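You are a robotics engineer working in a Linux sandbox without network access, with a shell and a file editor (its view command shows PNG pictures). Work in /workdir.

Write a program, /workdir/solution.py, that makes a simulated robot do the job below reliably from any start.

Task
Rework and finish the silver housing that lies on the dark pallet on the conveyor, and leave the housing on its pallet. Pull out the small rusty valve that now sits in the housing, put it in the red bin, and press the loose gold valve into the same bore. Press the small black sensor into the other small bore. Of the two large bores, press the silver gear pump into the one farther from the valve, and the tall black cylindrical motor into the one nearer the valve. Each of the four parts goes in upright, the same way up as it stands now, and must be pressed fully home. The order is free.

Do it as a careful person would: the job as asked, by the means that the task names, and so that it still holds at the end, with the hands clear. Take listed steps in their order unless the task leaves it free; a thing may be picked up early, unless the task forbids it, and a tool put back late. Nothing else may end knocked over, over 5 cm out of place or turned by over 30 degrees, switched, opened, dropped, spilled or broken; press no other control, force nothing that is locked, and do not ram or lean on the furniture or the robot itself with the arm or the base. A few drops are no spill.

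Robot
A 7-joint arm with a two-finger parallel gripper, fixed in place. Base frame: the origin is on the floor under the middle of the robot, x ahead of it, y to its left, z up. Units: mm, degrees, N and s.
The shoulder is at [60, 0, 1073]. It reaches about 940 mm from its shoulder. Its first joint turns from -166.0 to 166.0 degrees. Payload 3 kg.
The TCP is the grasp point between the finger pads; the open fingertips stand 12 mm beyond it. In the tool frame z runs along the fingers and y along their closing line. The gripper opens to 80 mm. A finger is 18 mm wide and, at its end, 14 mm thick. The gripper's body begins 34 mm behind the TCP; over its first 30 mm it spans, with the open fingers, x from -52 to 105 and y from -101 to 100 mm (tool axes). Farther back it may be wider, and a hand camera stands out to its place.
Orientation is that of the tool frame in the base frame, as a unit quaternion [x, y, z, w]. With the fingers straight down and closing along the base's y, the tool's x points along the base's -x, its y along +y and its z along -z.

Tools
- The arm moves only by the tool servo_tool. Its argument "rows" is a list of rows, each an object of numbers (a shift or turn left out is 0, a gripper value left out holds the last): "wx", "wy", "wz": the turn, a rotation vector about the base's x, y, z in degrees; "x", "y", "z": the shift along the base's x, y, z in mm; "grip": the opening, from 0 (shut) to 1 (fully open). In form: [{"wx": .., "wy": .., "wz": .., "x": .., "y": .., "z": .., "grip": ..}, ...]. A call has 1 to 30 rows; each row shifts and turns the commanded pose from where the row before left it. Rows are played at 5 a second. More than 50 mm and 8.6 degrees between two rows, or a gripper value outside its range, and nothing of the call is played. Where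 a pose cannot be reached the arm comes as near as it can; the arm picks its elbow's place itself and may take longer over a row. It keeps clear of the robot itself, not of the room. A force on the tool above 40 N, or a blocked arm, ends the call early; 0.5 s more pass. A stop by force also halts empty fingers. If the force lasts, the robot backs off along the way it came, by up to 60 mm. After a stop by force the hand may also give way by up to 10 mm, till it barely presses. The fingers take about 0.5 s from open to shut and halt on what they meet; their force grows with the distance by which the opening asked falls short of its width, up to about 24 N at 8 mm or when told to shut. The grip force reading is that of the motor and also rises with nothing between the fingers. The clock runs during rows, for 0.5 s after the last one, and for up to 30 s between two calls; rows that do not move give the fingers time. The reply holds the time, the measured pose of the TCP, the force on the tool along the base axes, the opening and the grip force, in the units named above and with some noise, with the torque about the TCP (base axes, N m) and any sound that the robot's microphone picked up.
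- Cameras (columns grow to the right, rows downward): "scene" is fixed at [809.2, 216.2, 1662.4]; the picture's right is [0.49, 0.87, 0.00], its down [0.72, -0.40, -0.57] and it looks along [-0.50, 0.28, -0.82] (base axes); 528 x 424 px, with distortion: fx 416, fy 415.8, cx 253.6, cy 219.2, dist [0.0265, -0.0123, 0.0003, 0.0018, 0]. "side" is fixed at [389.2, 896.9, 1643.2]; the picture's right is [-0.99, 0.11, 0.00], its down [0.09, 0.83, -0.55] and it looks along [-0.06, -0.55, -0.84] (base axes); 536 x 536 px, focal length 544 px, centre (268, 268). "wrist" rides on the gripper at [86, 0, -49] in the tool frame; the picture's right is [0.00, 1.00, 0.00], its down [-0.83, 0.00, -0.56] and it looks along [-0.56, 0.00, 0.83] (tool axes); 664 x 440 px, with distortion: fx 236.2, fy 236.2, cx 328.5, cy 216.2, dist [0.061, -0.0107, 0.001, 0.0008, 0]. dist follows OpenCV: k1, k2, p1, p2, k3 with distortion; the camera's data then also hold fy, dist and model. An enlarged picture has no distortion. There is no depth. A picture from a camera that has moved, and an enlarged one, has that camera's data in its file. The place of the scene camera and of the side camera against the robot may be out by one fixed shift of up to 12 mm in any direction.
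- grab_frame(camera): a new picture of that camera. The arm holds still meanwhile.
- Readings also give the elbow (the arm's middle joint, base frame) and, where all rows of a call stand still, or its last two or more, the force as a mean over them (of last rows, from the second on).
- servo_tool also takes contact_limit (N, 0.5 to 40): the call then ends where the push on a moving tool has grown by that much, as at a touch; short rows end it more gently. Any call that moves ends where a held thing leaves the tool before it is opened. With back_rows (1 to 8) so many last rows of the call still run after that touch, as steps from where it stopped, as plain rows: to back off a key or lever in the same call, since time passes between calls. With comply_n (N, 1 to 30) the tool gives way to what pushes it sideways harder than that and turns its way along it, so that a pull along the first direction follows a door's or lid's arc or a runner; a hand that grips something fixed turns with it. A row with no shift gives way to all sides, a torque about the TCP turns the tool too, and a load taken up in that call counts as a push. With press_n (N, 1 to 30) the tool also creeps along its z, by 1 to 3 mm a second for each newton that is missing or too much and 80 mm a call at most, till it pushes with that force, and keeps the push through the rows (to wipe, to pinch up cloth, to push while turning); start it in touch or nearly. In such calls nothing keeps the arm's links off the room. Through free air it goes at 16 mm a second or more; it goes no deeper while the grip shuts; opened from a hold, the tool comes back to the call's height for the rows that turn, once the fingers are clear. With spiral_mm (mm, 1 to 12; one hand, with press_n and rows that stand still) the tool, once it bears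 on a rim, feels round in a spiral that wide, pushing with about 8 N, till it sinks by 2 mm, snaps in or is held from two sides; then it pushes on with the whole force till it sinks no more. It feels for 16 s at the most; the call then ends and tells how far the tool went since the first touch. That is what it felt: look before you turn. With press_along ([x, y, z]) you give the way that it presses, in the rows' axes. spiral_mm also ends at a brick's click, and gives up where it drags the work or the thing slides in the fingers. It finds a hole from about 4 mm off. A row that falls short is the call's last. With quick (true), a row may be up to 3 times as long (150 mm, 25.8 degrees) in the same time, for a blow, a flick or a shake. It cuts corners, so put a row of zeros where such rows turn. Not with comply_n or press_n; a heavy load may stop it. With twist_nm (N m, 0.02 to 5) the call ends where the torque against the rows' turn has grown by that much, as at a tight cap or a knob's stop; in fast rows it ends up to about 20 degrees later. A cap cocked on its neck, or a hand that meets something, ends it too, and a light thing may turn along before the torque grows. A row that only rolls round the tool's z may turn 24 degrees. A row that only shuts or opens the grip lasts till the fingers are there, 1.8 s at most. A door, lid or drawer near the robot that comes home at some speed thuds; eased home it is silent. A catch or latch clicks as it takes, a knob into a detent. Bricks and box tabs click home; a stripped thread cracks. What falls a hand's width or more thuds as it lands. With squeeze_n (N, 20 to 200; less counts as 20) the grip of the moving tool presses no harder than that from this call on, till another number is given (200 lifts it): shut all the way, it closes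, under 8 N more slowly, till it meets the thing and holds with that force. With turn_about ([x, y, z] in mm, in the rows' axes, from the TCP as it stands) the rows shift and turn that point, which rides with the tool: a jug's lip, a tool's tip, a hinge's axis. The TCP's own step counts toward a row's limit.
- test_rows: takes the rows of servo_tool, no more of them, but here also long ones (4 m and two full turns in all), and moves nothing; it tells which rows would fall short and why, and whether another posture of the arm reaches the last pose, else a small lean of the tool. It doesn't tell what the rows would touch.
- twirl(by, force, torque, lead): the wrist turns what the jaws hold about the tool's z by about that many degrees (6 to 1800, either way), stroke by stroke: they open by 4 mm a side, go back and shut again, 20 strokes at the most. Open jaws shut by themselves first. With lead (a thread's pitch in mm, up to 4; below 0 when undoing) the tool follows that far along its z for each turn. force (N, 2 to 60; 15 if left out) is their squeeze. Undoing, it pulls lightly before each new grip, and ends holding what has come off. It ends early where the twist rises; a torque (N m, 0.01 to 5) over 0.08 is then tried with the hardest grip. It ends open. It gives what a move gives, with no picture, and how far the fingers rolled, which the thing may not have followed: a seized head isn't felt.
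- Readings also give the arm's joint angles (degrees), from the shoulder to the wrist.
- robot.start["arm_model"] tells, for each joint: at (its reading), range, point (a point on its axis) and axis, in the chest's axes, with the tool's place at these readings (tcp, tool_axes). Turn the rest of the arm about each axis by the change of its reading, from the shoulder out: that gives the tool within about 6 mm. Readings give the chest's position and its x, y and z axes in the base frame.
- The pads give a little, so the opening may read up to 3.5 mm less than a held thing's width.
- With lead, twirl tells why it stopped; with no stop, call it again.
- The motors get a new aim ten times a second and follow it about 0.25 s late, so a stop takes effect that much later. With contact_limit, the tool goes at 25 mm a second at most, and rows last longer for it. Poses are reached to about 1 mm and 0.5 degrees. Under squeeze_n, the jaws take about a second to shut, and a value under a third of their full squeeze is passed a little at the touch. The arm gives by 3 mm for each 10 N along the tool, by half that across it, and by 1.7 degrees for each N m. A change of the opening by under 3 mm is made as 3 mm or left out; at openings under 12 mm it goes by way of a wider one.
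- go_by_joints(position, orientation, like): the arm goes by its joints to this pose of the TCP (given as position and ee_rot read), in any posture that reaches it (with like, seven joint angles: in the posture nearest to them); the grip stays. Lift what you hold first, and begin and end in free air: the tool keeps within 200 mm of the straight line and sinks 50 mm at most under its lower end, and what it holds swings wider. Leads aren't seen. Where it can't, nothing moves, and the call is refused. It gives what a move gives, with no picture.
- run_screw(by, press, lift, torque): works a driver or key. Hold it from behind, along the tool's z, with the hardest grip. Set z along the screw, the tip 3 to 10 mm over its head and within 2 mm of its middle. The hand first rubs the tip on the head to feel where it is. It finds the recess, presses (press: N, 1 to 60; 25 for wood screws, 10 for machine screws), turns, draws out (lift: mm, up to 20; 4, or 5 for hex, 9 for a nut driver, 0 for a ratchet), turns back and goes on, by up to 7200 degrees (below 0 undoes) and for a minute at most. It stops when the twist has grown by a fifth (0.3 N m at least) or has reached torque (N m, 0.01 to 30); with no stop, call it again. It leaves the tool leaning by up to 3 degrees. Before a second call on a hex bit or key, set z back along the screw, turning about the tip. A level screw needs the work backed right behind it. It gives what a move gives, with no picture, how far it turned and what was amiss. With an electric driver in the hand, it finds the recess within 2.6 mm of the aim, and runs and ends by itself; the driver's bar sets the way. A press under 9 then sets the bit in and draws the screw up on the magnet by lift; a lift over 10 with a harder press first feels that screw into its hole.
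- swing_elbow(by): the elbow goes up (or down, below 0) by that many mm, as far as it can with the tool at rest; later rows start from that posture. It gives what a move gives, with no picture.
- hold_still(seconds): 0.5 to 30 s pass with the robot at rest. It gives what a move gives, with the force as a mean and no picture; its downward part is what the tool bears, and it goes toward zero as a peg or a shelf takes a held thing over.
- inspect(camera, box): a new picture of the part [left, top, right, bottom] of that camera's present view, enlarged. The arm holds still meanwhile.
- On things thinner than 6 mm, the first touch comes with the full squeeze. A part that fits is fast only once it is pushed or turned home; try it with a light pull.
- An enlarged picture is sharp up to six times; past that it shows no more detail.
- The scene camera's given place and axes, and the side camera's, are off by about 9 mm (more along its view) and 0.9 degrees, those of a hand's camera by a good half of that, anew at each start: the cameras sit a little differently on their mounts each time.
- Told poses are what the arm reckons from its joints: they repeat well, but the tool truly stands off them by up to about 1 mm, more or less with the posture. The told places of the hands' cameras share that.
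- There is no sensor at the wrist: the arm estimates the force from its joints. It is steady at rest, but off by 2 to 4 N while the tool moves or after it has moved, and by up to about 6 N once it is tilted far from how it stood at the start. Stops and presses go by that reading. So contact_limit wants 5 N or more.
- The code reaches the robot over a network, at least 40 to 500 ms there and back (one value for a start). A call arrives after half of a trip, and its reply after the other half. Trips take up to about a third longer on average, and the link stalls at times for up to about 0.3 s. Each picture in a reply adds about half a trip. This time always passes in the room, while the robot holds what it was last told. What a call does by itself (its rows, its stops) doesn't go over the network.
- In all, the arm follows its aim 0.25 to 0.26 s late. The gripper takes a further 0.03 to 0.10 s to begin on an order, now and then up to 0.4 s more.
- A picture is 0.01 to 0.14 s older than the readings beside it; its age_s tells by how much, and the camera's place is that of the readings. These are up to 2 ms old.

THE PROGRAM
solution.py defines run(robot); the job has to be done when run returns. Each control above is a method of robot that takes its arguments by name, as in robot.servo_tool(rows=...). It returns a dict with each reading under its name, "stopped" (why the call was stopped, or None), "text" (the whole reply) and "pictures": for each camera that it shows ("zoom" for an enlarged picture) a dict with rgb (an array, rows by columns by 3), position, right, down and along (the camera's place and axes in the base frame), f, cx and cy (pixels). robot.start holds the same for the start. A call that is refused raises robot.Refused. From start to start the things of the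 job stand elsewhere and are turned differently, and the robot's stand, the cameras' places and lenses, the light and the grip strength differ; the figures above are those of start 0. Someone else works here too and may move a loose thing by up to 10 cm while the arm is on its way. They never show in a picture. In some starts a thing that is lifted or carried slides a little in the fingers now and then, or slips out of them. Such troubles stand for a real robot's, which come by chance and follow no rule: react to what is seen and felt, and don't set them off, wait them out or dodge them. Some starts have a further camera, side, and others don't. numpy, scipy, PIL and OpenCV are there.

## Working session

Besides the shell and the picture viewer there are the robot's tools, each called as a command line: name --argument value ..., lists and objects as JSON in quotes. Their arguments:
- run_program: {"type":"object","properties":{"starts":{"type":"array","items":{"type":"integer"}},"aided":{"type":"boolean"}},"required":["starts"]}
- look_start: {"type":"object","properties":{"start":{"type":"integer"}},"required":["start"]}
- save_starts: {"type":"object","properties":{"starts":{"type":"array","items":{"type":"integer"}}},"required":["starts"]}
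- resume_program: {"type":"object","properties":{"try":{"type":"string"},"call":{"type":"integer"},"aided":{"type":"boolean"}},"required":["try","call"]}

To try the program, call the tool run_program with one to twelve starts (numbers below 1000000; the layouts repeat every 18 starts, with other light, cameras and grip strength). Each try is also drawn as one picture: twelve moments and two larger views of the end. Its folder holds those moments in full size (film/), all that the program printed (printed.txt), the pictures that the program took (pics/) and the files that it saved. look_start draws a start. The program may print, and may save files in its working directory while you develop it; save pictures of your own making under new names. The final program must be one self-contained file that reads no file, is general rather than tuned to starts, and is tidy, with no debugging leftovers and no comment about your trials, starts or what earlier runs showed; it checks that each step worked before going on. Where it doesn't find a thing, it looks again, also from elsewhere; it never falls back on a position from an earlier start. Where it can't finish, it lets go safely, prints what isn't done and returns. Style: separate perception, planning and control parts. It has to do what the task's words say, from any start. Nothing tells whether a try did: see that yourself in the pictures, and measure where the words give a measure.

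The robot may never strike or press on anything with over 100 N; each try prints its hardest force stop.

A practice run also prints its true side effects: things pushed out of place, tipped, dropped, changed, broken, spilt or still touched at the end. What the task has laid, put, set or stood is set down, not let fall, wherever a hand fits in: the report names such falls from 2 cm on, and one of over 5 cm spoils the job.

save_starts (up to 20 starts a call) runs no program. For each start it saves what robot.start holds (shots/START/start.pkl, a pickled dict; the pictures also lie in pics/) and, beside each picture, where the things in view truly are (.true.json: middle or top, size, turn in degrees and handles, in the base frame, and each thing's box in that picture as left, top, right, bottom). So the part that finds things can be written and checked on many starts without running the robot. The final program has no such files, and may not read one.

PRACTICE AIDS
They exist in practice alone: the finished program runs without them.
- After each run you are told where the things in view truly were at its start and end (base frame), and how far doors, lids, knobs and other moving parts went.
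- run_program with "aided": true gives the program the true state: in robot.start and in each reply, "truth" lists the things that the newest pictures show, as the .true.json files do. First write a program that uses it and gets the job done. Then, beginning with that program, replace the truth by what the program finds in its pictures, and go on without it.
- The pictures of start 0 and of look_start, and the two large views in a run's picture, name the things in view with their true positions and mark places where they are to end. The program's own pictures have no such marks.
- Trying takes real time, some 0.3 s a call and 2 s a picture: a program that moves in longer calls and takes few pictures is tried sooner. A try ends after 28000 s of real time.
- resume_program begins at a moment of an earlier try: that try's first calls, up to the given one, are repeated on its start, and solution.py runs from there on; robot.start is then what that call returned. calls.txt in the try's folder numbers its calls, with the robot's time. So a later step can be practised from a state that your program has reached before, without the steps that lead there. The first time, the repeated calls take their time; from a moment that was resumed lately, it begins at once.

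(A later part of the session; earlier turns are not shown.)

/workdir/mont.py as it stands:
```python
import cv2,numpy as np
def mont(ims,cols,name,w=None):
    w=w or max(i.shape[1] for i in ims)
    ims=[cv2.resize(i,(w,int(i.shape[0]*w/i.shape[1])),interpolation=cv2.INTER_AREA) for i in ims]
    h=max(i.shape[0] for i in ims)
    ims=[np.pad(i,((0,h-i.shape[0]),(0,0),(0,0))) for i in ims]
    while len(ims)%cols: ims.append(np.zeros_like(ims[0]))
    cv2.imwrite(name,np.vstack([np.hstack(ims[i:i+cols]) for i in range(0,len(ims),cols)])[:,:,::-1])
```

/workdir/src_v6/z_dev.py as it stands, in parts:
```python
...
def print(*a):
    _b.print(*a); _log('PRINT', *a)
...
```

run_program --starts '[250,251,252,253,254,255,256,257,258,259,260,261]' --aided true

```text
start 250: the program ran to its end; ended at 531 s after 358 calls; force stops 0; side effects: none; picture: runs/031_start250/film.png
truly, at the start (base frame, mm): rusty valve with a torn seal middle [342.0, 402.0, 919.0], turned -45.0 degrees; red reject bin middle [650.0, 173.0, 849.0], turned -143.0 degrees; non-return valve middle [449.0, 477.0, 897.0], turned -45.0 degrees; valve bore of housing four four one six top [342.0, 402.0, 898.0], turned -45.0 degrees; clutch sensor middle [402.0, 541.0, 902.0], turned 165.0 degrees; sensor bore of housing four four one six top [300.0, 441.0, 898.0], turned -45.0 degrees; gear pump middle [201.0, 456.0, 917.0], turned -45.0 degrees; pump bore of housing four four one six top [297.0, 502.0, 898.0], turned -45.0 degrees; pump motor middle [337.0, 592.0, 939.0], turned -45.0 degrees; motor bore of housing four four one six top [363.0, 455.0, 898.0], turned -45.0 degrees; valve-fitted housing middle [325.0, 467.0, 901.0], turned -45.0 degrees; workpiece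 pallet middle [325.0, 467.0, 874.0], turned -45.0 degrees
truly, at the end (base frame, mm): rusty valve with a torn seal middle [641.0, 211.0, 835.0], turned -30.0 degrees; red reject bin middle [650.0, 174.0, 849.0], turned -143.0 degrees; non-return valve middle [343.0, 402.0, 919.0], turned -45.0 degrees; valve bore of housing four four one six top [342.0, 402.0, 898.0], turned -45.0 degrees; clutch sensor middle [300.0, 441.0, 924.0], turned 165.0 degrees; sensor bore of housing four four one six top [300.0, 441.0, 898.0], turned -45.0 degrees; gear pump middle [297.0, 502.0, 939.0], turned -29.0 degrees; pump bore of housing four four one six top [297.0, 502.0, 898.0], turned -45.0 degrees; pump motor middle [365.0, 457.0, 961.0], turned -45.0 degrees; motor bore of housing four four one six top [363.0, 455.0, 898.0], turned -45.0 degrees; valve-fitted housing middle [325.0, 467.0, 901.0], turned -45.0 degrees; workpiece pallet middle [325.0, 467.0, 874.0], turned -45.0 degrees
truly, parts that move: hanging air screwdriver four slides from 0 (shut) to 200 (open) mm: -0 at the start, -0 to -0 on the way, -0 at the end; hanging air screwdriver three slides from 0 (shut) to 200 (open) mm: -0 at the start, -0 to -0 on the way, -0 at the end
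Setback: a move was stopped: stopped in row 4: the held thing left the tool; the commanded pose is now the measured one
The housing is finished.

start 251: the program ran to its end; ended at 552 s after 314 calls; force stops 0; side effects: none; picture: runs/031_start251/film.png
truly, at the start (base frame, mm): rusty valve with a torn seal middle [448.0, 508.0, 919.0], turned -45.0 degrees; red reject bin middle [622.0, 397.0, 849.0], turned -119.0 degrees; non-return valve middle [555.0, 583.0, 897.0], turned -45.0 degrees; valve bore of housing four four one six top [448.0, 508.0, 898.0], turned -45.0 degrees; clutch sensor middle [488.0, 649.0, 902.0], turned -59.0 degrees; sensor bore of housing four four one six top [406.0, 547.0, 898.0], turned -45.0 degrees; gear pump middle [308.0, 562.0, 917.0], turned -45.0 degrees; pump bore of housing four four one six top [403.0, 608.0, 898.0], turned -45.0 degrees; pump motor middle [443.0, 698.0, 939.0], turned -45.0 degrees; motor bore of housing four four one six top [469.0, 561.0, 898.0], turned -45.0 degrees
truly, at the end (base frame, mm): rusty valve with a torn seal middle [591.0, 415.0, 835.0], turned -60.0 degrees; red reject bin middle [622.0, 397.0, 849.0], turned -119.0 degrees; non-return valve middle [450.0, 508.0, 919.0], turned -44.0 degrees; valve bore of housing four four one six top [448.0, 508.0, 898.0], turned -45.0 degrees; clutch sensor middle [407.0, 549.0, 924.0], turned -59.0 degrees; sensor bore of housing four four one six top [406.0, 547.0, 898.0], turned -45.0 degrees; gear pump middle [404.0, 609.0, 939.0], turned -30.0 degrees; pump bore of housing four four one six top [403.0, 608.0, 898.0], turned -45.0 degrees; pump motor middle [471.0, 563.0, 961.0], turned -46.0 degrees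; motor bore of housing four four one six top [469.0, 561.0, 898.0], turned -45.0 degrees; hanging air screwdriver four middle [745.0, 443.0, 1352.0], slid to -0.0 (shut 0.0, open 200.0); valve-fitted housing middle [431.0, 573.0, 901.0], turned -45.0 degrees; workpiece pallet middle [431.0, 573.0, 874.0], turned -45.0 degrees; raw casting middle [950.0, 455.0, 1018.0], turned -45.0 degrees; parts crate middle [992.0, 497.0, 1127.0], turned -45.0 degrees
truly, parts that move: hanging air screwdriver four slides from 0 (shut) to 200 (open) mm: -0 at the start, -0 to -0 on the way, -0 at the end
The housing is finished.

start 252: the program ran to its end; ended at 514 s after 321 calls; force stops 0; side effects: none; picture: runs/031_start252/film.png
truly, at the start (base frame, mm): rusty valve with a torn seal middle [378.0, 508.0, 919.0], turned -45.0 degrees; red reject bin middle [580.0, 379.0, 849.0], turned -148.0 degrees; non-return valve middle [484.0, 583.0, 897.0], turned -45.0 degrees; valve bore of housing four four one six top [378.0, 508.0, 898.0], turned -45.0 degrees; clutch sensor middle [418.0, 641.0, 902.0], turned 67.0 degrees; sensor bore of housing four four one six top [335.0, 547.0, 898.0], turned -45.0 degrees; gear pump middle [237.0, 562.0, 917.0], turned -45.0 degrees; pump bore of housing four four one six top [332.0, 608.0, 898.0], turned -45.0 degrees; pump motor middle [373.0, 698.0, 939.0], turned -45.0 degrees; motor bore of housing four four one six top [398.0, 561.0, 898.0], turned -45.0 degrees; hanging air screwdriver four middle [675.0, 443.0, 1352.0], slid to -0.0 (shut 0.0, open 200.0)
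truly, at the end (base frame, mm): rusty valve with a torn seal middle [561.0, 408.0, 835.0], turned -30.0 degrees; red reject bin middle [580.0, 379.0, 849.0], turned -148.0 degrees; non-return valve middle [378.0, 508.0, 919.0], turned -45.0 degrees; valve bore of housing four four one six top [378.0, 508.0, 898.0], turned -45.0 degrees; clutch sensor middle [335.0, 547.0, 924.0], turned 67.0 degrees; sensor bore of housing four four one six top [335.0, 547.0, 898.0], turned -45.0 degrees; gear pump middle [333.0, 609.0, 939.0], turned -30.0 degrees; pump bore of housing four four one six top [332.0, 608.0, 898.0], turned -45.0 degrees; pump motor middle [401.0, 563.0, 961.0], turned -45.0 degrees; motor bore of housing four four one six top [398.0, 561.0, 898.0], turned -45.0 degrees; hanging air screwdriver four middle [675.0, 443.0, 1352.0], slid to -0.0 (shut 0.0, open 200.0); valve-fitted housing middle [361.0, 573.0, 901.0], turned -45.0 degrees; raw casting middle [879.0, 455.0, 1018.0], turned -45.0 degrees; workpiece pallet middle [361.0, 573.0, 874.0], turned -45.0 degrees; parts crate middle [921.0, 497.0, 1127.0], turned -45.0 degrees
truly, parts that move: hanging air screwdriver four slides from 0 (shut) to 200 (open) mm: -0 at the start, -0 to -0 on the way, -0 at the end; hanging air screwdriver three slides from 0 (shut) to 200 (open) mm: -0 at the start, -0 to -0 on the way, -0 at the end
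The housing is finished.

start 253: the program ran to its end; ended at 445 s after 310 calls; force stops 0; side effects: none; picture: runs/031_start253/film.png
truly, at the start (base frame, mm): rusty valve with a torn seal middle [378.0, 578.0, 919.0], turned -45.0 degrees; red reject bin middle [615.0, 387.0, 849.0], turned -134.0 degrees; non-return valve middle [484.0, 654.0, 897.0], turned -45.0 degrees; valve bore of housing four four one six top [378.0, 578.0, 898.0], turned -45.0 degrees; clutch sensor middle [292.0, 551.0, 902.0], turned 119.0 degrees; sensor bore of housing four four one six top [335.0, 618.0, 898.0], turned -45.0 degrees; gear pump middle [237.0, 633.0, 917.0], turned -45.0 degrees; pump bore of housing four four one six top [332.0, 679.0, 898.0], turned -45.0 degrees; pump motor middle [373.0, 769.0, 939.0], turned -45.0 degrees; motor bore of housing four four one six top [398.0, 631.0, 898.0], turned -45.0 degrees
truly, at the end (base frame, mm): rusty valve with a torn seal middle [589.0, 411.0, 835.0], turned -74.0 degrees; red reject bin middle [615.0, 387.0, 849.0], turned -134.0 degrees; non-return valve middle [378.0, 579.0, 919.0], turned -45.0 degrees; valve bore of housing four four one six top [378.0, 579.0, 898.0], turned -45.0 degrees; clutch sensor middle [336.0, 619.0, 924.0], turned 120.0 degrees; sensor bore of housing four four one six top [335.0, 618.0, 898.0], turned -45.0 degrees; gear pump middle [332.0, 680.0, 939.0], turned -30.0 degrees; pump bore of housing four four one six top [332.0, 679.0, 898.0], turned -45.0 degrees; pump motor middle [400.0, 633.0, 961.0], turned -45.0 degrees; motor bore of housing four four one six top [398.0, 632.0, 898.0], turned -45.0 degrees; hanging air screwdriver four middle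 [675.0, 513.0, 1352.0], slid to -0.0 (shut 0.0, open 200.0); raw casting middle [879.0, 526.0, 1018.0], turned -45.0 degrees; parts crate middle [921.0, 567.0, 1127.0], turned -45.0 degrees; valve-fitted housing middle [361.0, 644.0, 901.0], turned -45.0 degrees; workpiece pallet middle [361.0, 643.0, 874.0], turned -45.0 degrees
truly, parts that move: hanging air screwdriver four slides from 0 (shut) to 200 (open) mm: -0 at the start, -0 to -0 on the way, -0 at the end; hanging air screwdriver three slides from 0 (shut) to 200 (open) mm: -0 at the start, -0 to -0 on the way, -0 at the end; grease nozzle slides from 0 (shut) to 160 (open) mm: -0 at the start, -0 to -0 on the way, -0 at the end
The housing is finished.

start 254: the program ran to its end; ended at 523 s after 330 calls; force stops 0; side effects: none; picture: runs/031_start254/film.png
truly, at the start (base frame, mm): rusty valve with a torn seal middle [413.0, 473.0, 919.0], turned -45.0 degrees; red reject bin middle [682.0, 251.0, 849.0], turned 61.0 degrees; non-return valve middle [520.0, 548.0, 897.0], turned -45.0 degrees; valve bore of housing four four one six top [413.0, 473.0, 898.0], turned -45.0 degrees; clutch sensor middle [483.0, 608.0, 902.0], turned 169.0 degrees; sensor bore of housing four four one six top [370.0, 512.0, 898.0], turned -45.0 degrees; gear pump middle [272.0, 527.0, 917.0], turned -45.0 degrees; pump bore of housing four four one six top [367.0, 573.0, 898.0], turned -45.0 degrees; pump motor middle [408.0, 663.0, 939.0], turned -45.0 degrees; motor bore of housing four four one six top [433.0, 526.0, 898.0], turned -45.0 degrees; valve-fitted housing middle [396.0, 538.0, 901.0], turned -45.0 degrees; workpiece pallet middle [396.0, 538.0, 874.0], turned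 -45.0 degrees
truly, at the end (base frame, mm): rusty valve with a torn seal middle [714.0, 234.0, 835.0], turned -60.0 degrees; red reject bin middle [682.0, 251.0, 849.0], turned 61.0 degrees; non-return valve middle [413.0, 473.0, 919.0], turned -45.0 degrees; valve bore of housing four four one six top [413.0, 473.0, 898.0], turned -45.0 degrees; clutch sensor middle [370.0, 511.0, 924.0], turned 168.0 degrees; sensor bore of housing four four one six top [370.0, 512.0, 898.0], turned -45.0 degrees; gear pump middle [368.0, 573.0, 939.0], turned -30.0 degrees; pump bore of housing four four one six top [368.0, 573.0, 898.0], turned -45.0 degrees; pump motor middle [434.0, 528.0, 961.0], turned -45.0 degrees; motor bore of housing four four one six top [433.0, 526.0, 898.0], turned -45.0 degrees; hanging air screwdriver four middle [710.0, 408.0, 1352.0], slid to -0.0 (shut 0.0, open 200.0); parts crate middle [956.0, 462.0, 1127.0], turned -45.0 degrees
truly, parts that move: hanging air screwdriver four slides from 0 (shut) to 200 (open) mm: -0 at the start, -0 to -0 on the way, -0 at the end
The housing is finished.

start 255: the program ran to its end; ended at 471 s after 320 calls; force stops 0; side effects: none; picture: runs/031_start255/film.png
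truly, at the start (base frame, mm): rusty valve with a torn seal middle [236.0, 508.0, 919.0], turned -45.0 degrees; red reject bin middle [459.0, 385.0, 849.0], turned 43.0 degrees; non-return valve middle [343.0, 583.0, 897.0], turned -45.0 degrees; valve bore of housing four four one six top [236.0, 508.0, 898.0], turned -45.0 degrees; clutch sensor middle [272.0, 656.0, 902.0], turned 125.0 degrees; sensor bore of housing four four one six top [194.0, 547.0, 898.0], turned -45.0 degrees; gear pump middle [95.0, 562.0, 917.0], turned -45.0 degrees; pump bore of housing four four one six top [191.0, 608.0, 898.0], turned -45.0 degrees; pump motor middle [231.0, 698.0, 939.0], turned -45.0 degrees; motor bore of housing four four one six top [257.0, 561.0, 898.0], turned -45.0 degrees; hanging air screwdriver four middle [533.0, 443.0, 1352.0], slid to -0.0 (shut 0.0, open 200.0); raw casting middle [738.0, 455.0, 1018.0], turned -45.0 degrees; parts crate middle [779.0, 497.0, 1127.0], turned -45.0 degrees
truly, at the end (base frame, mm): rusty valve with a torn seal middle [482.0, 359.0, 835.0], turned -14.0 degrees; red reject bin middle [459.0, 385.0, 849.0], turned 43.0 degrees; non-return valve middle [237.0, 508.0, 919.0], turned -45.0 degrees; valve bore of housing four four one six top [236.0, 508.0, 898.0], turned -45.0 degrees; clutch sensor middle [193.0, 548.0, 924.0], turned 125.0 degrees; sensor bore of housing four four one six top [194.0, 547.0, 898.0], turned -45.0 degrees; gear pump middle [190.0, 610.0, 939.0], turned -30.0 degrees; pump bore of housing four four one six top [191.0, 608.0, 898.0], turned -45.0 degrees; pump motor middle [259.0, 562.0, 961.0], turned -45.0 degrees; motor bore of housing four four one six top [257.0, 561.0, 898.0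], turned -45.0 degrees; hanging air screwdriver four middle [533.0, 443.0, 1352.0], slid to -0.0 (shut 0.0, open 200.0); valve-fitted housing middle [219.0, 573.0, 901.0], turned -45.0 degrees; raw casting middle [738.0, 455.0, 1018.0], turned -45.0 degrees; workpiece pallet middle [219.0, 573.0, 874.0], turned -45.0 degrees; parts crate middle [779.0, 497.0, 1127.0], turned -45.0 degrees
truly, parts that move: hanging air screwdriver four slides from 0 (shut) to 200 (open) mm: -0 at the start, -0 to -0 on the way, -0 at the end
The housing is finished.

start 256: the program ran to its end; ended at 573 s after 356 calls; force stops 0; side effects: none; picture: runs/031_start256/film.png
truly, at the start (base frame, mm): rusty valve with a torn seal middle [307.0, 366.0, 919.0], turned -45.0 degrees; red reject bin middle [580.0, 149.0, 849.0], turned -139.0 degrees; non-return valve middle [413.0, 442.0, 897.0], turned -45.0 degrees; valve bore of housing four four one six top [307.0, 366.0, 898.0], turned -45.0 degrees; clutch sensor middle [357.0, 516.0, 902.0], turned 99.0 degrees; sensor bore of housing four four one six top [264.0, 406.0, 898.0], turned -45.0 degrees; gear pump middle [166.0, 421.0, 917.0], turned -45.0 degrees; pump bore of housing four four one six top [261.0, 467.0, 898.0], turned -45.0 degrees; pump motor middle [302.0, 557.0, 939.0], turned -45.0 degrees; motor bore of housing four four one six top [327.0, 419.0, 898.0], turned -45.0 degrees; valve-fitted housing middle [290.0, 431.0, 901.0], turned -45.0 degrees; workpiece pallet middle [290.0, 431.0, 874.0], turned -45.0 degrees; hanging air screwdriver four middle [604.0, 301.0, 1352.0], slid to -0.0 (shut 0.0, open 200.0)
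truly, at the end (base frame, mm): rusty valve with a torn seal middle [557.0, 175.0, 835.0], turned -16.0 degrees; red reject bin middle [580.0, 149.0, 849.0], turned -139.0 degrees; non-return valve middle [307.0, 366.0, 919.0], turned -44.0 degrees; valve bore of housing four four one six top [307.0, 367.0, 898.0], turned -45.0 degrees; clutch sensor middle [265.0, 407.0, 924.0], turned 98.0 degrees; sensor bore of housing four four one six top [264.0, 406.0, 898.0], turned -45.0 degrees; gear pump middle [262.0, 467.0, 939.0], turned -30.0 degrees; pump bore of housing four four one six top [261.0, 467.0, 898.0], turned -45.0 degrees; pump motor middle [329.0, 420.0, 961.0], turned -49.0 degrees; motor bore of housing four four one six top [327.0, 420.0, 898.0], turned -45.0 degrees; valve-fitted housing middle [290.0, 432.0, 901.0], turned -45.0 degrees; workpiece pallet middle [290.0, 431.0, 874.0], turned -45.0 degrees
truly, parts that move: hanging air screwdriver four slides from 0 (shut) to 200 (open) mm: -0 at the start, -0 to -0 on the way, -0 at the end
Setback: a move was stopped: stopped in row 6: the held thing left the tool; the commanded pose is now the measured one
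The housing is finished.

start 257: the program ran to its end; ended at 459 s after 311 calls; force stops 0; side effects: none; picture: runs/031_start257/film.png
truly, at the start (base frame, mm): rusty valve with a torn seal middle [342.0, 472.0, 919.0], turned -45.0 degrees; red reject bin middle [676.0, 192.0, 849.0], turned 46.0 degrees; non-return valve middle [449.0, 548.0, 897.0], turned -45.0 degrees; valve bore of housing four four one six top [342.0, 472.0, 898.0], turned -45.0 degrees; clutch sensor middle [400.0, 598.0, 902.0], turned -45.0 degrees; sensor bore of housing four four one six top [300.0, 512.0, 898.0], turned -45.0 degrees; gear pump middle [202.0, 527.0, 917.0], turned -45.0 degrees; pump bore of housing four four one six top [297.0, 573.0, 898.0], turned -45.0 degrees; pump motor middle [354.0, 653.0, 939.0], turned -130.0 degrees; motor bore of housing four four one six top [363.0, 525.0, 898.0], turned -45.0 degrees
truly, at the end (base frame, mm): rusty valve with a torn seal middle [702.0, 169.0, 835.0], turned -15.0 degrees; red reject bin middle [676.0, 192.0, 849.0], turned 46.0 degrees; non-return valve middle [343.0, 474.0, 919.0], turned -45.0 degrees; valve bore of housing four four one six top [342.0, 473.0, 898.0], turned -45.0 degrees; clutch sensor middle [300.0, 511.0, 924.0], turned -46.0 degrees; sensor bore of housing four four one six top [300.0, 512.0, 898.0], turned -45.0 degrees; gear pump middle [297.0, 574.0, 939.0], turned -45.0 degrees; pump bore of housing four four one six top [297.0, 573.0, 898.0], turned -45.0 degrees; pump motor middle [365.0, 525.0, 961.0], turned -130.0 degrees; motor bore of housing four four one six top [363.0, 526.0, 898.0], turned -45.0 degrees; raw casting middle [844.0, 420.0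, 1018.0], turned -45.0 degrees; hanging air screwdriver four middle [639.0, 407.0, 1352.0], slid to -0.0 (shut 0.0, open 200.0); parts crate middle [886.0, 461.0, 1127.0], turned -45.0 degrees; raw casting middle [913.0, 489.0, 1070.0], turned -45.0 degrees
truly, parts that move: hanging air screwdriver four slides from 0 (shut) to 200 (open) mm: -0 at the start, -0 to -0 on the way, -0 at the end; hanging air screwdriver three slides from 0 (shut) to 200 (open) mm: -0 at the start, -0 to -0 on the way, -0 at the end
The housing is finished.

start 258: the program ran to its end; ended at 449 s after 314 calls; force stops 0; side effects: none; picture: runs/031_start258/film.png
truly, at the start (base frame, mm): rusty valve with a torn seal middle [307.0, 508.0, 919.0], turned -45.0 degrees; red reject bin middle [457.0, 413.0, 849.0], turned 132.0 degrees; non-return valve middle [413.0, 584.0, 897.0], turned -45.0 degrees; valve bore of housing four four one six top [307.0, 508.0, 898.0], turned -45.0 degrees; clutch sensor middle [386.0, 635.0, 902.0], turned 124.0 degrees; sensor bore of housing four four one six top [264.0, 547.0, 898.0], turned -45.0 degrees; gear pump middle [166.0, 562.0, 917.0], turned -45.0 degrees; pump bore of housing four four one six top [261.0, 608.0, 898.0], turned -45.0 degrees; pump motor middle [302.0, 698.0, 939.0], turned -45.0 degrees; motor bore of housing four four one six top [327.0, 561.0, 898.0], turned -45.0 degrees; valve-fitted housing middle [290.0, 573.0, 901.0], turned -45.0 degrees
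truly, at the end (base frame, mm): rusty valve with a torn seal middle [483.0, 437.0, 835.0], turned -44.0 degrees; red reject bin middle [457.0, 413.0, 849.0], turned 132.0 degrees; non-return valve middle [307.0, 508.0, 919.0], turned -44.0 degrees; valve bore of housing four four one six top [307.0, 508.0, 898.0], turned -45.0 degrees; clutch sensor middle [263.0, 547.0, 924.0], turned 124.0 degrees; sensor bore of housing four four one six top [264.0, 548.0, 898.0], turned -45.0 degrees; gear pump middle [262.0, 609.0, 939.0], turned -30.0 degrees; pump bore of housing four four one six top [261.0, 608.0, 898.0], turned -45.0 degrees; pump motor middle [330.0, 562.0, 961.0], turned -45.0 degrees; motor bore of housing four four one six top [327.0, 561.0, 898.0], turned -45.0 degrees; hanging air screwdriver four middle [604.0, 443.0, 1352.0], slid to -0.0 (shut 0.0, open 200.0); valve-fitted housing middle [290.0, 573.0, 901.0], turned -45.0 degrees; workpiece pallet middle [290.0, 573.0, 874.0], turned -45.0 degrees; parts crate middle [850.0, 497.0, 1127.0], turned -45.0 degrees
truly, parts that move: hanging air screwdriver four slides from 0 (shut) to 200 (open) mm: -0 at the start, -0 to -0 on the way, -0 at the end
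The housing is finished.

start 259: the program ran to its end; ended at 487 s after 312 calls; force stops 0; side effects: none; picture: runs/031_start259/film.png
truly, at the start (base frame, mm): rusty valve with a torn seal middle [342.0, 472.0, 919.0], turned -45.0 degrees; red reject bin middle [567.0, 287.0, 849.0], turned -53.0 degrees; non-return valve middle [449.0, 548.0, 897.0], turned -45.0 degrees; valve bore of housing four four one six top [342.0, 472.0, 898.0], turned -45.0 degrees; clutch sensor middle [399.0, 598.0, 902.0], turned -45.0 degrees; sensor bore of housing four four one six top [300.0, 512.0, 898.0], turned -45.0 degrees; gear pump middle [201.0, 527.0, 917.0], turned -45.0 degrees; pump bore of housing four four one six top [297.0, 573.0, 898.0], turned -45.0 degrees; pump motor middle [337.0, 663.0, 939.0], turned -45.0 degrees; motor bore of housing four four one six top [363.0, 526.0, 898.0], turned -45.0 degrees; valve-fitted housing middle [325.0, 538.0, 901.0], turned -45.0 degrees; workpiece pallet middle [325.0, 538.0, 874.0], turned -45.0 degrees
truly, at the end (base frame, mm): rusty valve with a torn seal middle [549.0, 255.0, 835.0], turned -47.0 degrees; red reject bin middle [567.0, 287.0, 849.0], turned -53.0 degrees; non-return valve middle [342.0, 473.0, 919.0], turned -45.0 degrees; valve bore of housing four four one six top [342.0, 473.0, 898.0], turned -45.0 degrees; clutch sensor middle [301.0, 514.0, 924.0], turned -45.0 degrees; sensor bore of housing four four one six top [300.0, 512.0, 898.0], turned -45.0 degrees; gear pump middle [297.0, 574.0, 939.0], turned -30.0 degrees; pump bore of housing four four one six top [297.0, 573.0, 898.0], turned -45.0 degrees; pump motor middle [364.0, 526.0, 961.0], turned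 -44.0 degrees; motor bore of housing four four one six top [363.0, 526.0, 898.0], turned -45.0 degrees; hanging air screwdriver four middle [639.0, 408.0, 1352.0], slid to -0.0 (shut 0.0, open 200.0); raw casting middle [844.0, 420.0, 1018.0], turned -45.0 degrees; parts crate middle [885.0, 462.0, 1127.0], turned -45.0 degrees; valve-fitted housing middle [325.0, 538.0, 901.0], turned -45.0 degrees; workpiece pallet middle [325.0, 538.0, 874.0], turned -45.0 degrees
truly, parts that move: hanging air screwdriver four slides from 0 (shut) to 200 (open) mm: -0 at the start, -0 to -0 on the way, -0 at the end
The housing is finished.

start 260: the program ran to its end; ended at 481 s after 318 calls; force stops 0; side effects: none; picture: runs/031_start260/film.png
truly, at the start (base frame, mm): rusty valve with a torn seal middle [236.0, 508.0, 919.0], turned -45.0 degrees; red reject bin middle [458.0, 330.0, 849.0], turned 134.0 degrees; non-return valve middle [343.0, 583.0, 897.0], turned -45.0 degrees; valve bore of housing four four one six top [236.0, 508.0, 898.0], turned -45.0 degrees; clutch sensor middle [283.0, 662.0, 902.0], turned 160.0 degrees; sensor bore of housing four four one six top [194.0, 547.0, 898.0], turned -45.0 degrees; gear pump middle [95.0, 562.0, 917.0], turned -45.0 degrees; pump bore of housing four four one six top [191.0, 608.0, 898.0], turned -45.0 degrees; pump motor middle [231.0, 698.0, 939.0], turned -45.0 degrees; motor bore of housing four four one six top [256.0, 561.0, 898.0], turned -45.0 degrees; valve-fitted housing middle [219.0, 573.0, 901.0], turned -45.0 degrees; workpiece pallet middle [219.0, 573.0, 874.0], turned -45.0 degrees
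truly, at the end (base frame, mm): rusty valve with a torn seal middle [471.0, 344.0, 835.0], turned -45.0 degrees; red reject bin middle [458.0, 330.0, 849.0], turned 134.0 degrees; non-return valve middle [236.0, 507.0, 919.0], turned -44.0 degrees; valve bore of housing four four one six top [236.0, 508.0, 898.0], turned -45.0 degrees; clutch sensor middle [194.0, 548.0, 924.0], turned 159.0 degrees; sensor bore of housing four four one six top [194.0, 548.0, 898.0], turned -45.0 degrees; gear pump middle [191.0, 610.0, 939.0], turned -30.0 degrees; pump bore of housing four four one six top [191.0, 608.0, 898.0], turned -45.0 degrees; pump motor middle [258.0, 562.0, 961.0], turned -45.0 degrees; motor bore of housing four four one six top [256.0, 561.0, 898.0], turned -45.0 degrees; hanging air screwdriver four middle [533.0, 443.0, 1352.0], slid to -0.0 (shut 0.0, open 200.0); raw casting middle [738.0, 456.0, 1018.0], turned -45.0 degrees; valve-fitted housing middle [219.0, 573.0, 901.0], turned -45.0 degrees; parts crate middle [779.0, 497.0, 1127.0], turned -45.0 degrees; workpiece pallet middle [219.0, 573.0, 874.0], turned -45.0 degrees; raw casting middle [807.0, 524.0, 1070.0], turned -45.0 degrees
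truly, parts that move: hanging air screwdriver four slides from 0 (shut) to 200 (open) mm: -0 at the start, -0 to -0 on the way, -0 at the end
The housing is finished.

start 261: the program ran to its end; ended at 600 s after 312 calls; force stops 0; side effects: none; picture: runs/031_start261/film.png
truly, at the start (base frame, mm): rusty valve with a torn seal middle [307.0, 437.0, 919.0], turned -45.0 degrees; red reject bin middle [547.0, 283.0, 849.0], turned -145.0 degrees; non-return valve middle [413.0, 513.0, 897.0], turned -45.0 degrees; valve bore of housing four four one six top [307.0, 437.0, 898.0], turned -45.0 degrees; clutch sensor middle [244.0, 410.0, 902.0], turned -134.0 degrees; sensor bore of housing four four one six top [264.0, 477.0, 898.0], turned -45.0 degrees; gear pump middle [166.0, 492.0, 917.0], turned -45.0 degrees; pump bore of housing four four one six top [261.0, 538.0, 898.0], turned -45.0 degrees; pump motor middle [302.0, 627.0, 939.0], turned -45.0 degrees; motor bore of housing four four one six top [327.0, 490.0, 898.0], turned -45.0 degrees; valve-fitted housing middle [290.0, 502.0, 901.0], turned -45.0 degrees; workpiece pallet middle [290.0, 502.0, 874.0], turned -45.0 degrees
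truly, at the end (base frame, mm): rusty valve with a torn seal middle [528.0, 311.0, 835.0], turned -30.0 degrees; red reject bin middle [547.0, 283.0, 849.0], turned -145.0 degrees; non-return valve middle [307.0, 436.0, 919.0], turned -45.0 degrees; valve bore of housing four four one six top [307.0, 437.0, 898.0], turned -45.0 degrees; clutch sensor middle [263.0, 476.0, 924.0], turned -133.0 degrees; sensor bore of housing four four one six top [264.0, 477.0, 898.0], turned -45.0 degrees; gear pump middle [261.0, 538.0, 939.0], turned -30.0 degrees; pump bore of housing four four one six top [261.0, 538.0, 898.0], turned -45.0 degrees; pump motor middle [328.0, 492.0, 961.0], turned -45.0 degrees; motor bore of housing four four one six top [327.0, 490.0, 898.0], turned -45.0 degrees; hanging air screwdriver four middle [604.0, 372.0, 1352.0], slid to -0.0 (shut 0.0, open 200.0); valve-fitted housing middle [290.0, 502.0, 901.0], turned -45.0 degrees; parts crate middle [850.0, 426.0, 1127.0], turned -45.0 degrees; workpiece pallet middle [290.0, 502.0, 874.0], turned -45.0 degrees
truly, parts that move: hanging air screwdriver four slides from 0 (shut) to 200 (open) mm: -0 at the start, -0 to -0 on the way, -0 at the end; hanging air screwdriver three slides from 0 (shut) to 200 (open) mm: -0 at the start, -0 to -0 on the way, -0 at the end
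The housing is finished.
```

```bash
cd /workdir; python - <<'E'
import glob,re,collections,numpy as np
R=collections.defaultdict(list); second=0; n=0
for f in sorted(glob.glob('runs/02[3-9]_*/log.txt')+glob.glob('runs/03[0-9]_*/log.txt')):
    L=open(f).read().split('\n'); last=None
    for l in L:
        m=re.search(r'touch (.*) rise (-?[\d.]+)',l)
        if m:
            p,r=m.group(1),float(m.group(2)); R[p].append(r)
            if p!='None' and r>1.5: print(f,l)
for p,v in R.items(): print(p,len(v),np.percentile(v,[0,5,50,95,100]).round(1))
S=collections.defaultdict(list)
for f in sorted(glob.glob('runs/031_*/log.txt')):
    for l in open(f):
        m=re.search(r'sight_part (.*?) (0\.\d\d) .* moved ([\d.]+)',l)
        if m: S['part '+m.group(1)].append(float(m.group(2)))
        m=re.search(r'held (\d+) (.*?) (0\.\d\d) ',l)
        if m: S['held '+m.group(2)].append(float(m.group(3)))
        m=re.search(r' bin (0\.\d\d) ',l)
        if m: S['bin'].append(float(m.group(1)))
        m=re.search(r'calibrate (0\.\d\d) ',l)
        if m: S['cal'].append(float(m.group(1)))
for p,v in sorted(S.items()): print(p,len(v),np.percentile(v,[0,2,10,50,100]).round(2))
E
grep -c "PRINT Setback" runs/031_*/log.txt; grep -h "!!" runs/031_*/log.txt | cut -c1-200
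```

```text
None 43 [-1.9 -1.5 -0.9  0.   0.4]
gold valve 42 [-0.5 -0.4 -0.1  0.   0.1]
gear pump 43 [-0.6 -0.4 -0.2  0.1  0.3]
motor 39 [-0.5 -0.5 -0.2  0.1  0.2]
sensor 41 [-0.5 -0.5 -0.1  0.1  0.3]
bin 26 [0.59 0.59 0.62 0.74 0.85]
cal 24 [0.69 0.69 0.71 0.75 0.77]
held gear pump 50 [0.2  0.34 0.53 0.62 0.68]
held gold valve 54 [0.28 0.3  0.38 0.54 0.71]
held motor 49 [0.47 0.53 0.63 0.7  0.81]
held rusty valve 34 [0.28 0.29 0.34 0.45 0.58]
held sensor 55 [0.21 0.22 0.25 0.55 0.75]
part gear pump 100 [0.62 0.65 0.69 0.74 0.8 ]
part gold valve 98 [0.67 0.68 0.72 0.82 0.88]
part motor 100 [0.68 0.71 0.74 0.79 0.85]
part rusty valve 48 [0.52 0.62 0.68 0.72 0.85]
part sensor 98 [0.55 0.59 0.65 0.75 0.81]
runs/031_start250/log.txt:1
runs/031_start251/log.txt:0
runs/031_start252/log.txt:0
runs/031_start253/log.txt:0
runs/031_start254/log.txt:0
runs/031_start255/log.txt:0
runs/031_start256/log.txt:1
runs/031_start257/log.txt:0
runs/031_start258/log.txt:0
runs/031_start259/log.txt:0
runs/031_start260/log.txt:0
runs/031_start261/log.txt:0
 333.8   !! [-79.5 -94.4 136.4 az225.6 t-0.2 r0.1] ['stopped in row 4: the held thing left the tool; the commanded pose is now the measured one']
 443.1   !! [-79.0 95.3 216.0 az225.6 t-0.2 r0.2] ['stopped in row 6: the held thing left the tool; the commanded pose is now the measured one']
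```

```bash
cd /workdir; grep "held" runs/031_*/log.txt | grep " 0\.[0-3][0-9] (" | cut -c6-150
```

```text
031_start251/log.txt: 291.1   held 12 sensor 0.37 (-0.0 -36.0 69.8|y-13 l0.3) foot change [0. 0. 0.] err [ 1.  -2.4  1.1] tilt 0 #30 cpu0.2
031_start251/log.txt: 291.1   held 60 sensor 0.39 (-0.0 -36.0 69.8|y-13 l0.3) foot change [0. 0. 0.] err [ 1.  -2.4  1.1] tilt 0 #31 cpu1.3
031_start252/log.txt: 119.2   held 12 rusty valve 0.38 (57.9 -34.3 56.9|y1 l0.1) foot change [0. 0. 0.] err [0.8 0.3 0.1] tilt 1 #9 cpu0.2
031_start252/log.txt: 126.2   held 12 rusty valve 0.38 (258.1 25.2 69.8|y15 l0.2) foot change [0. 0. 0.] err [ 0.4 -0.1  1. ] tilt 1 #11 cpu0.2
031_start252/log.txt: 193.6   held 12 gold valve 0.30 (79.1 95.5 35.9|y-60 l0.6) foot change [0. 0. 0.] err [-0.6  0.9  1.1] tilt 2 #21 cpu0.3
031_start252/log.txt: 200.2   held 12 gold valve 0.28 (57.5 -33.9 69.8|y-60 l0.3) foot change [0. 0. 0.] err [-0.3  0.7  1. ] tilt 2 #23 cpu0.3
031_start252/log.txt: 200.2   held 60 gold valve 0.39 (57.5 -33.9 69.8|y-60 l0.3) foot change [0. 0. 0.] err [-0.3  0.7  1. ] tilt 2 #24 cpu1.2
031_start252/log.txt: 203.3   held 12 gold valve 0.35 (57.6 -34.1 64.6|y-60 l0.2) foot change [0. 0. 0.] err [-0.4  0.7  0.8] tilt 1 #25 cpu0.3
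031_start252/log.txt: 214.8   held 12 gold valve 0.31 (57.9 -33.4 22.5|y-60 l0.3) foot change [0. 0. 0.] err [0.3 0.8 0.7] tilt 2 #27 cpu0.2
031_start253/log.txt: 175.8   held 12 gold valve 0.33 (57.4 -34.0 64.7|y-60 l0.2) foot change [0. 0. 0.] err [-0.   0.2  0. ] tilt 2 #21 cpu0.3
031_start253/log.txt: 185.9   held 12 gold valve 0.37 (57.3 -34.7 21.8|y-60 l0.2) foot change [0. 0. 0.] err [ 0.5 -0.2  0.1] tilt 2 #23 cpu0.2
031_start254/log.txt: 118.1   held 12 rusty valve 0.34 (58.1 -34.8 55.8|y-180 l0.2) foot change [0. 0. 0.] err [ 0.  -1.1  0.7] tilt 1 #9 cpu0.2
031_start254/log.txt: 127.6   held 12 rusty valve 0.35 (439.0 12.1 69.7|y165 l0.1) foot change [0. 0. 0.] err [-0.6 -0.7 -0.4] tilt 1 #11 cpu0.2
031_start255/log.txt: 115.8   held 12 rusty valve 0.28 (336.6 38.5 70.3|y31 l0.2) foot change [0. 0. 0.] err [-0.2  0.  -0. ] tilt 2 #11 cpu0.3
031_start255/log.txt: 115.8   held 60 rusty valve 0.34 (336.6 38.5 70.3|y31 l0.2) foot change [0. 0. 0.] err [-0.2  0.  -0. ] tilt 2 #12 cpu1.1
031_start255/log.txt: 255.4   held 12 sensor 0.32 (-24.1 96.3 35.6|y170 l0.6) foot change [0. 0. 0.] err [-1.   0.7  0.3] tilt 1 #31 cpu0.2
031_start257/log.txt: 107.9   held 12 rusty valve 0.37 (57.4 -32.7 57.8|y-180 l0.6) foot change [0. 0. 0.] err [-0.9 -0.4  0.5] tilt 1 #9 cpu0.2
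031_start257/log.txt: 118.2   held 12 rusty valve 0.35 (526.3 6.5 70.0|y-150 l0.5) foot change [0. 0. 0.] err [-0.8 -0.9 -0.3] tilt 1 #11 cpu0.2
031_start257/log.txt: 330.5   held 12 gear pump 0.34 (-44.5 5.7 69.6|y0 l0.1) foot change [0. 0. 0.] err [-0.5 -1.   0.8] tilt 1 #43 cpu0.4
031_start257/log.txt: 330.5   held 60 gear pump 0.20 (-44.5 5.7 69.6|y0 l0.1) foot change [0. 0. 0.] err [-0.5 -1.   0.8] tilt 1 #44 cpu2.4
031_start258/log.txt: 109.4   held 12 rusty valve 0.32 (58.3 -34.5 55.8|y0 l0.0) foot change [0. 0. 0.] err [ 0.1  0.  -0.9] tilt 1 #9 cpu0.3
031_start260/log.txt: 118.3   held 12 rusty valve 0.29 (57.1 -33.7 57.0|y180 l0.6) foot change [0. 0. 0.] err [-0.9  0.5 -0.6] tilt 1 #9 cpu0.2
031_start260/log.txt: 118.3   held 60 rusty valve 0.37 (57.1 -33.7 57.0|y180 l0.6) foot change [0. 0. 0.] err [-0.9  0.5  0.4] tilt 1 #10 cpu1.0
031_start261/log.txt: 324.3   held 12 sensor 0.22 (32.4 -96.7 34.4|y-89 l0.0) foot change [0. 0. 0.] err [0.2 1.2 0.8] tilt 0 #29 cpu0.2
031_start261/log.txt: 324.3   held 60 sensor 0.24 (32.4 -96.7 34.4|y-89 l0.0) foot change [0. 0. 0.] err [0.2 1.2 0.8] tilt 0 #30 cpu1.2
031_start261/log.txt: 331.3   held 12 sensor 0.25 (0.2 -35.1 69.6|y-89 l0.0) foot change [0. 0. 0.] err [0.5 0.6 1. ] tilt 0 #31 cpu0.3
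031_start261/log.txt: 331.3   held 60 sensor 0.25 (0.2 -35.1 69.6|y-89 l0.0) foot change [0. 0. 0.] err [0.5 0.6 1. ] tilt 0 #32 cpu1.3
031_start261/log.txt: 335.4   held 12 sensor 0.22 (0.2 -36.2 65.3|y-89 l0.0) foot change [0. 0. 0.] err [0.7 0.9 0.7] tilt 0 #33 cpu0.2
031_start261/log.txt: 335.4   held 60 sensor 0.22 (0.2 -36.2 65.3|y-89 l0.0) foot change [0. 0. 0.] err [0.7 0.9 0.7] tilt 0 #34 cpu1.2
031_start261/log.txt: 346.0   held 12 sensor 0.21 (-0.8 -36.9 21.8|y-89 l0.0) foot change [0. 0. 0.] err [0.5 1.1 0.2] tilt 0 #35 cpu0.2
031_start261/log.txt: 346.0   held 60 sensor 0.27 (-0.8 -36.9 21.8|y-89 l0.0) foot change [0. 0. 0.] err [0.5 1.1 0.2] tilt 0 #36 cpu1.2
```

```bash
cd /workdir; python - <<'E'
import cv2
from mont import mont
f=[('261',29),('261',33),('252',21),('252',25),('257',43),('260',9)]
mont([cv2.imread('runs/031_start%s/ov_%03d.jpg'%x)[...,::-1] for x in f],3,'view/a.png',520)
E
```

```text
(no output)
```

View /workdir/view/a.png

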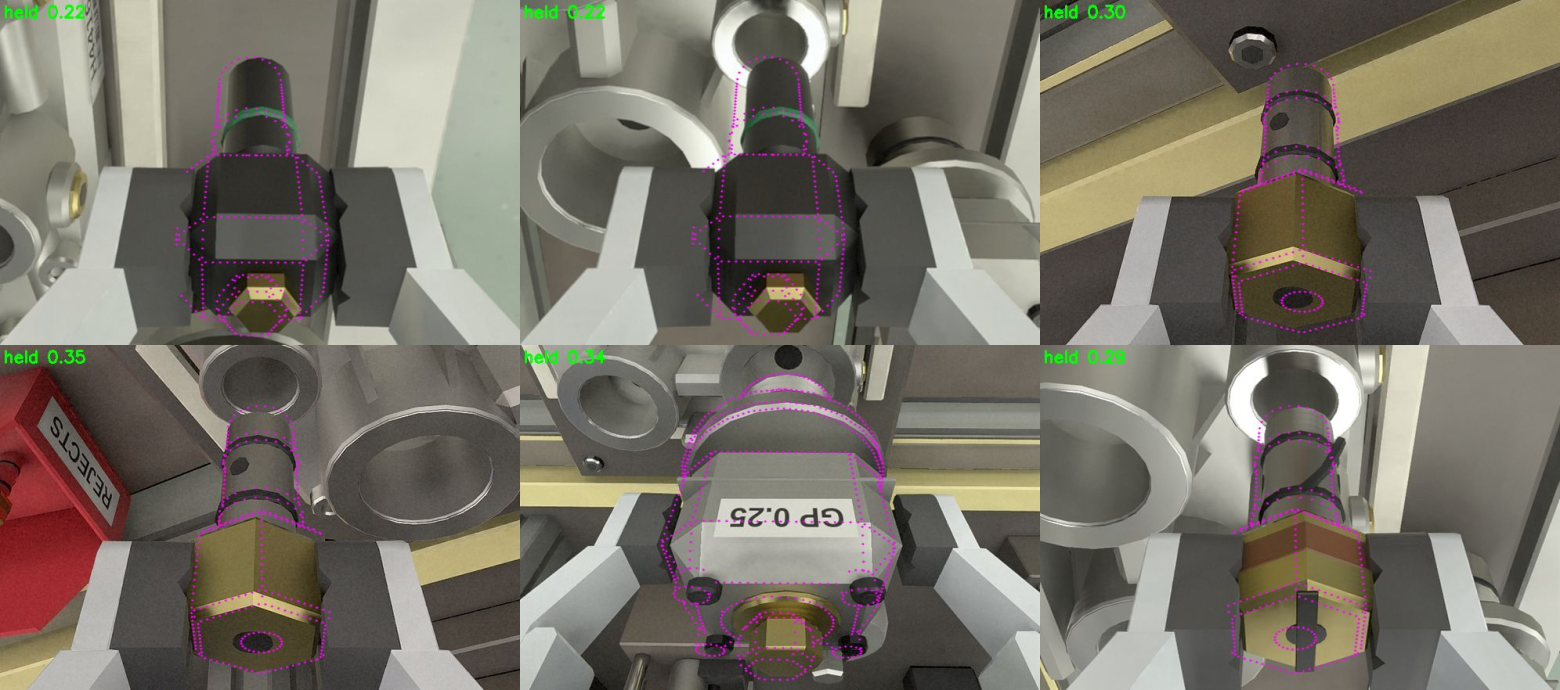

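```bash
cd /workdir; grep -B4 "#29 \|#21 " runs/031_start261/log.txt runs/031_start252/log.txt | grep -v "^--" | cut -c6-170; grep -B3 "#9 " runs/031_start260/log.txt | cut -c1-150
```

```text
031_start261/log.txt- 224.0   grip 0 19.5 [80.9 94.3 41.6 az195.7 t0.0 r0.1]
031_start261/log.txt- 226.3   held 12 gold valve 0.61 (80.4 94.1 35.8|y-60 l0.2) foot change [0. 0. 0.] err [0.3 0.3 1.2] tilt 1 #19 cpu0.2
031_start261/log.txt- 226.3 move cost 0.1 True 20 35 [80.9 94.0 77.5 az195.3 t-0.1 r0.0] [58.6 -34.0 63.7 az195.3 t0.0 r0.1] cpu0.0
031_start261/log.txt- 232.3   held 12 gold valve 0.59 (58.0 -34.0 69.3|y-60 l0.2) foot change [0. 0. 0.] err [-0.6  0.8  0.7] tilt 1 #20 cpu0.2
031_start261/log.txt: 234.6   held 12 gold valve 0.60 (58.3 -34.0 65.5|y-60 l0.2) foot change [0. 0. 0.] err [-0.4  0.6  0.9] tilt 1 #21 cpu0.3
031_start261/log.txt- 305.8   sight_part sensor 0.76 (32.2 -97.7 -0.1|y-89 l0.0) moved 0.3 err [-0.6 -0.4  1.3] tilt 0 #27 cpu0.6
031_start261/log.txt- 310.9   sight_part sensor 0.81 (32.2 -97.9 -0.1|y-89 l0.0) moved 0.2 err [-0.8 -0.6  1.3] tilt 0 #28 cpu0.6
031_start261/log.txt- 315.7   feel False [32.0 -98.4 43.0 az316.9 t9.6 r-0.4] goal [32.2 -97.9 43.3 az316.7 t10.0 r0.0] [-1.6, -0.7, 0.8] 39.9
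031_start261/log.txt- 321.9   grip 0 22.1 [31.6 -98.7 43.5 az316.8 t10.1 r-0.2]
031_start261/log.txt: 324.3   held 12 sensor 0.22 (32.4 -96.7 34.4|y-89 l0.0) foot change [0. 0. 0.] err [0.2 1.2 0.8] tilt 0 #29 cpu0.2
031_start252/log.txt- 179.5   sight_part gold valve 0.76 (79.8 95.0 0.4|y-60 l0.0) moved 1.3 err [0.6 0.2 1.6] tilt 0 #19 cpu0.2
031_start252/log.txt- 183.4   sight_part gold valve 0.68 (79.9 95.0 0.4|y-60 l0.0) moved 0.3 err [0.7 0.2 1.6] tilt 0 #20 cpu0.2
031_start252/log.txt- 186.5   feel False [79.3 95.5 42.2 az195.2 t-0.1 r-0.1] goal [79.9 94.9 42.4 az195.2 t-0.0 r0.0] [0.3, 1.8, 0.4] 35.4
031_start252/log.txt- 191.5   grip 0 19.4 [80.3 94.6 42.4 az195.2 t0.2 r0.4]
031_start252/log.txt: 193.6   held 12 gold valve 0.30 (79.1 95.5 35.9|y-60 l0.6) foot change [0. 0. 0.] err [-0.6  0.9  1.1] tilt 2 #21 cpu0.3
031_start252/log.txt- 222.1   grip 0 0.0 [58.9 -34.7 180.7 az195.2 t-0.0 r0.6]
031_start252/log.txt- 230.9   feel True [58.6 -32.9 76.8 az195.2 t-0.2 r-0.3] goal [58.5 -33.5 49.0 az195.2 t-0.0 r0.0] [-0.8, -1.1, 4.2] 0.0
031_start252/log.txt- 232.2 touch gold valve rise -0.2
031_start252/log.txt- 237.3   housing True [361.   572.94 876.67] -45.0
031_start252/log.txt: 237.3   sight_part motor 0.79 (-79.8 94.5 0.4|y60 l0.0) moved 0.5 err [-1.7 -2.3  1.6] tilt 0 #29 cpu0.2
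 109.3   sight_part rusty valve 0.79 (58.7 -33.9 22.0|y-180 l0.0) moved 0.7 err [-1.1 -0.7  0.4] tilt 0 #8 cpu0.2
 112.0   feel False [57.2 -33.7 64.1 az315.0 t0.1 r-0.1] goal [58.4 -33.9 64.0 az315.1 t-0.0 r0.0] [0.3, 0.9, -0.7] 35.0
 116.3   grip 0 19.2 [58.8 -34.5 63.8 az315.3 t0.3 r-0.0]
 118.3   held 12 rusty valve 0.29 (57.1 -33.7 57.0|y180 l0.6) foot change [0. 0. 0.] err [-0.9  0.5 -0.6] tilt 1 #9 cpu0.2
```

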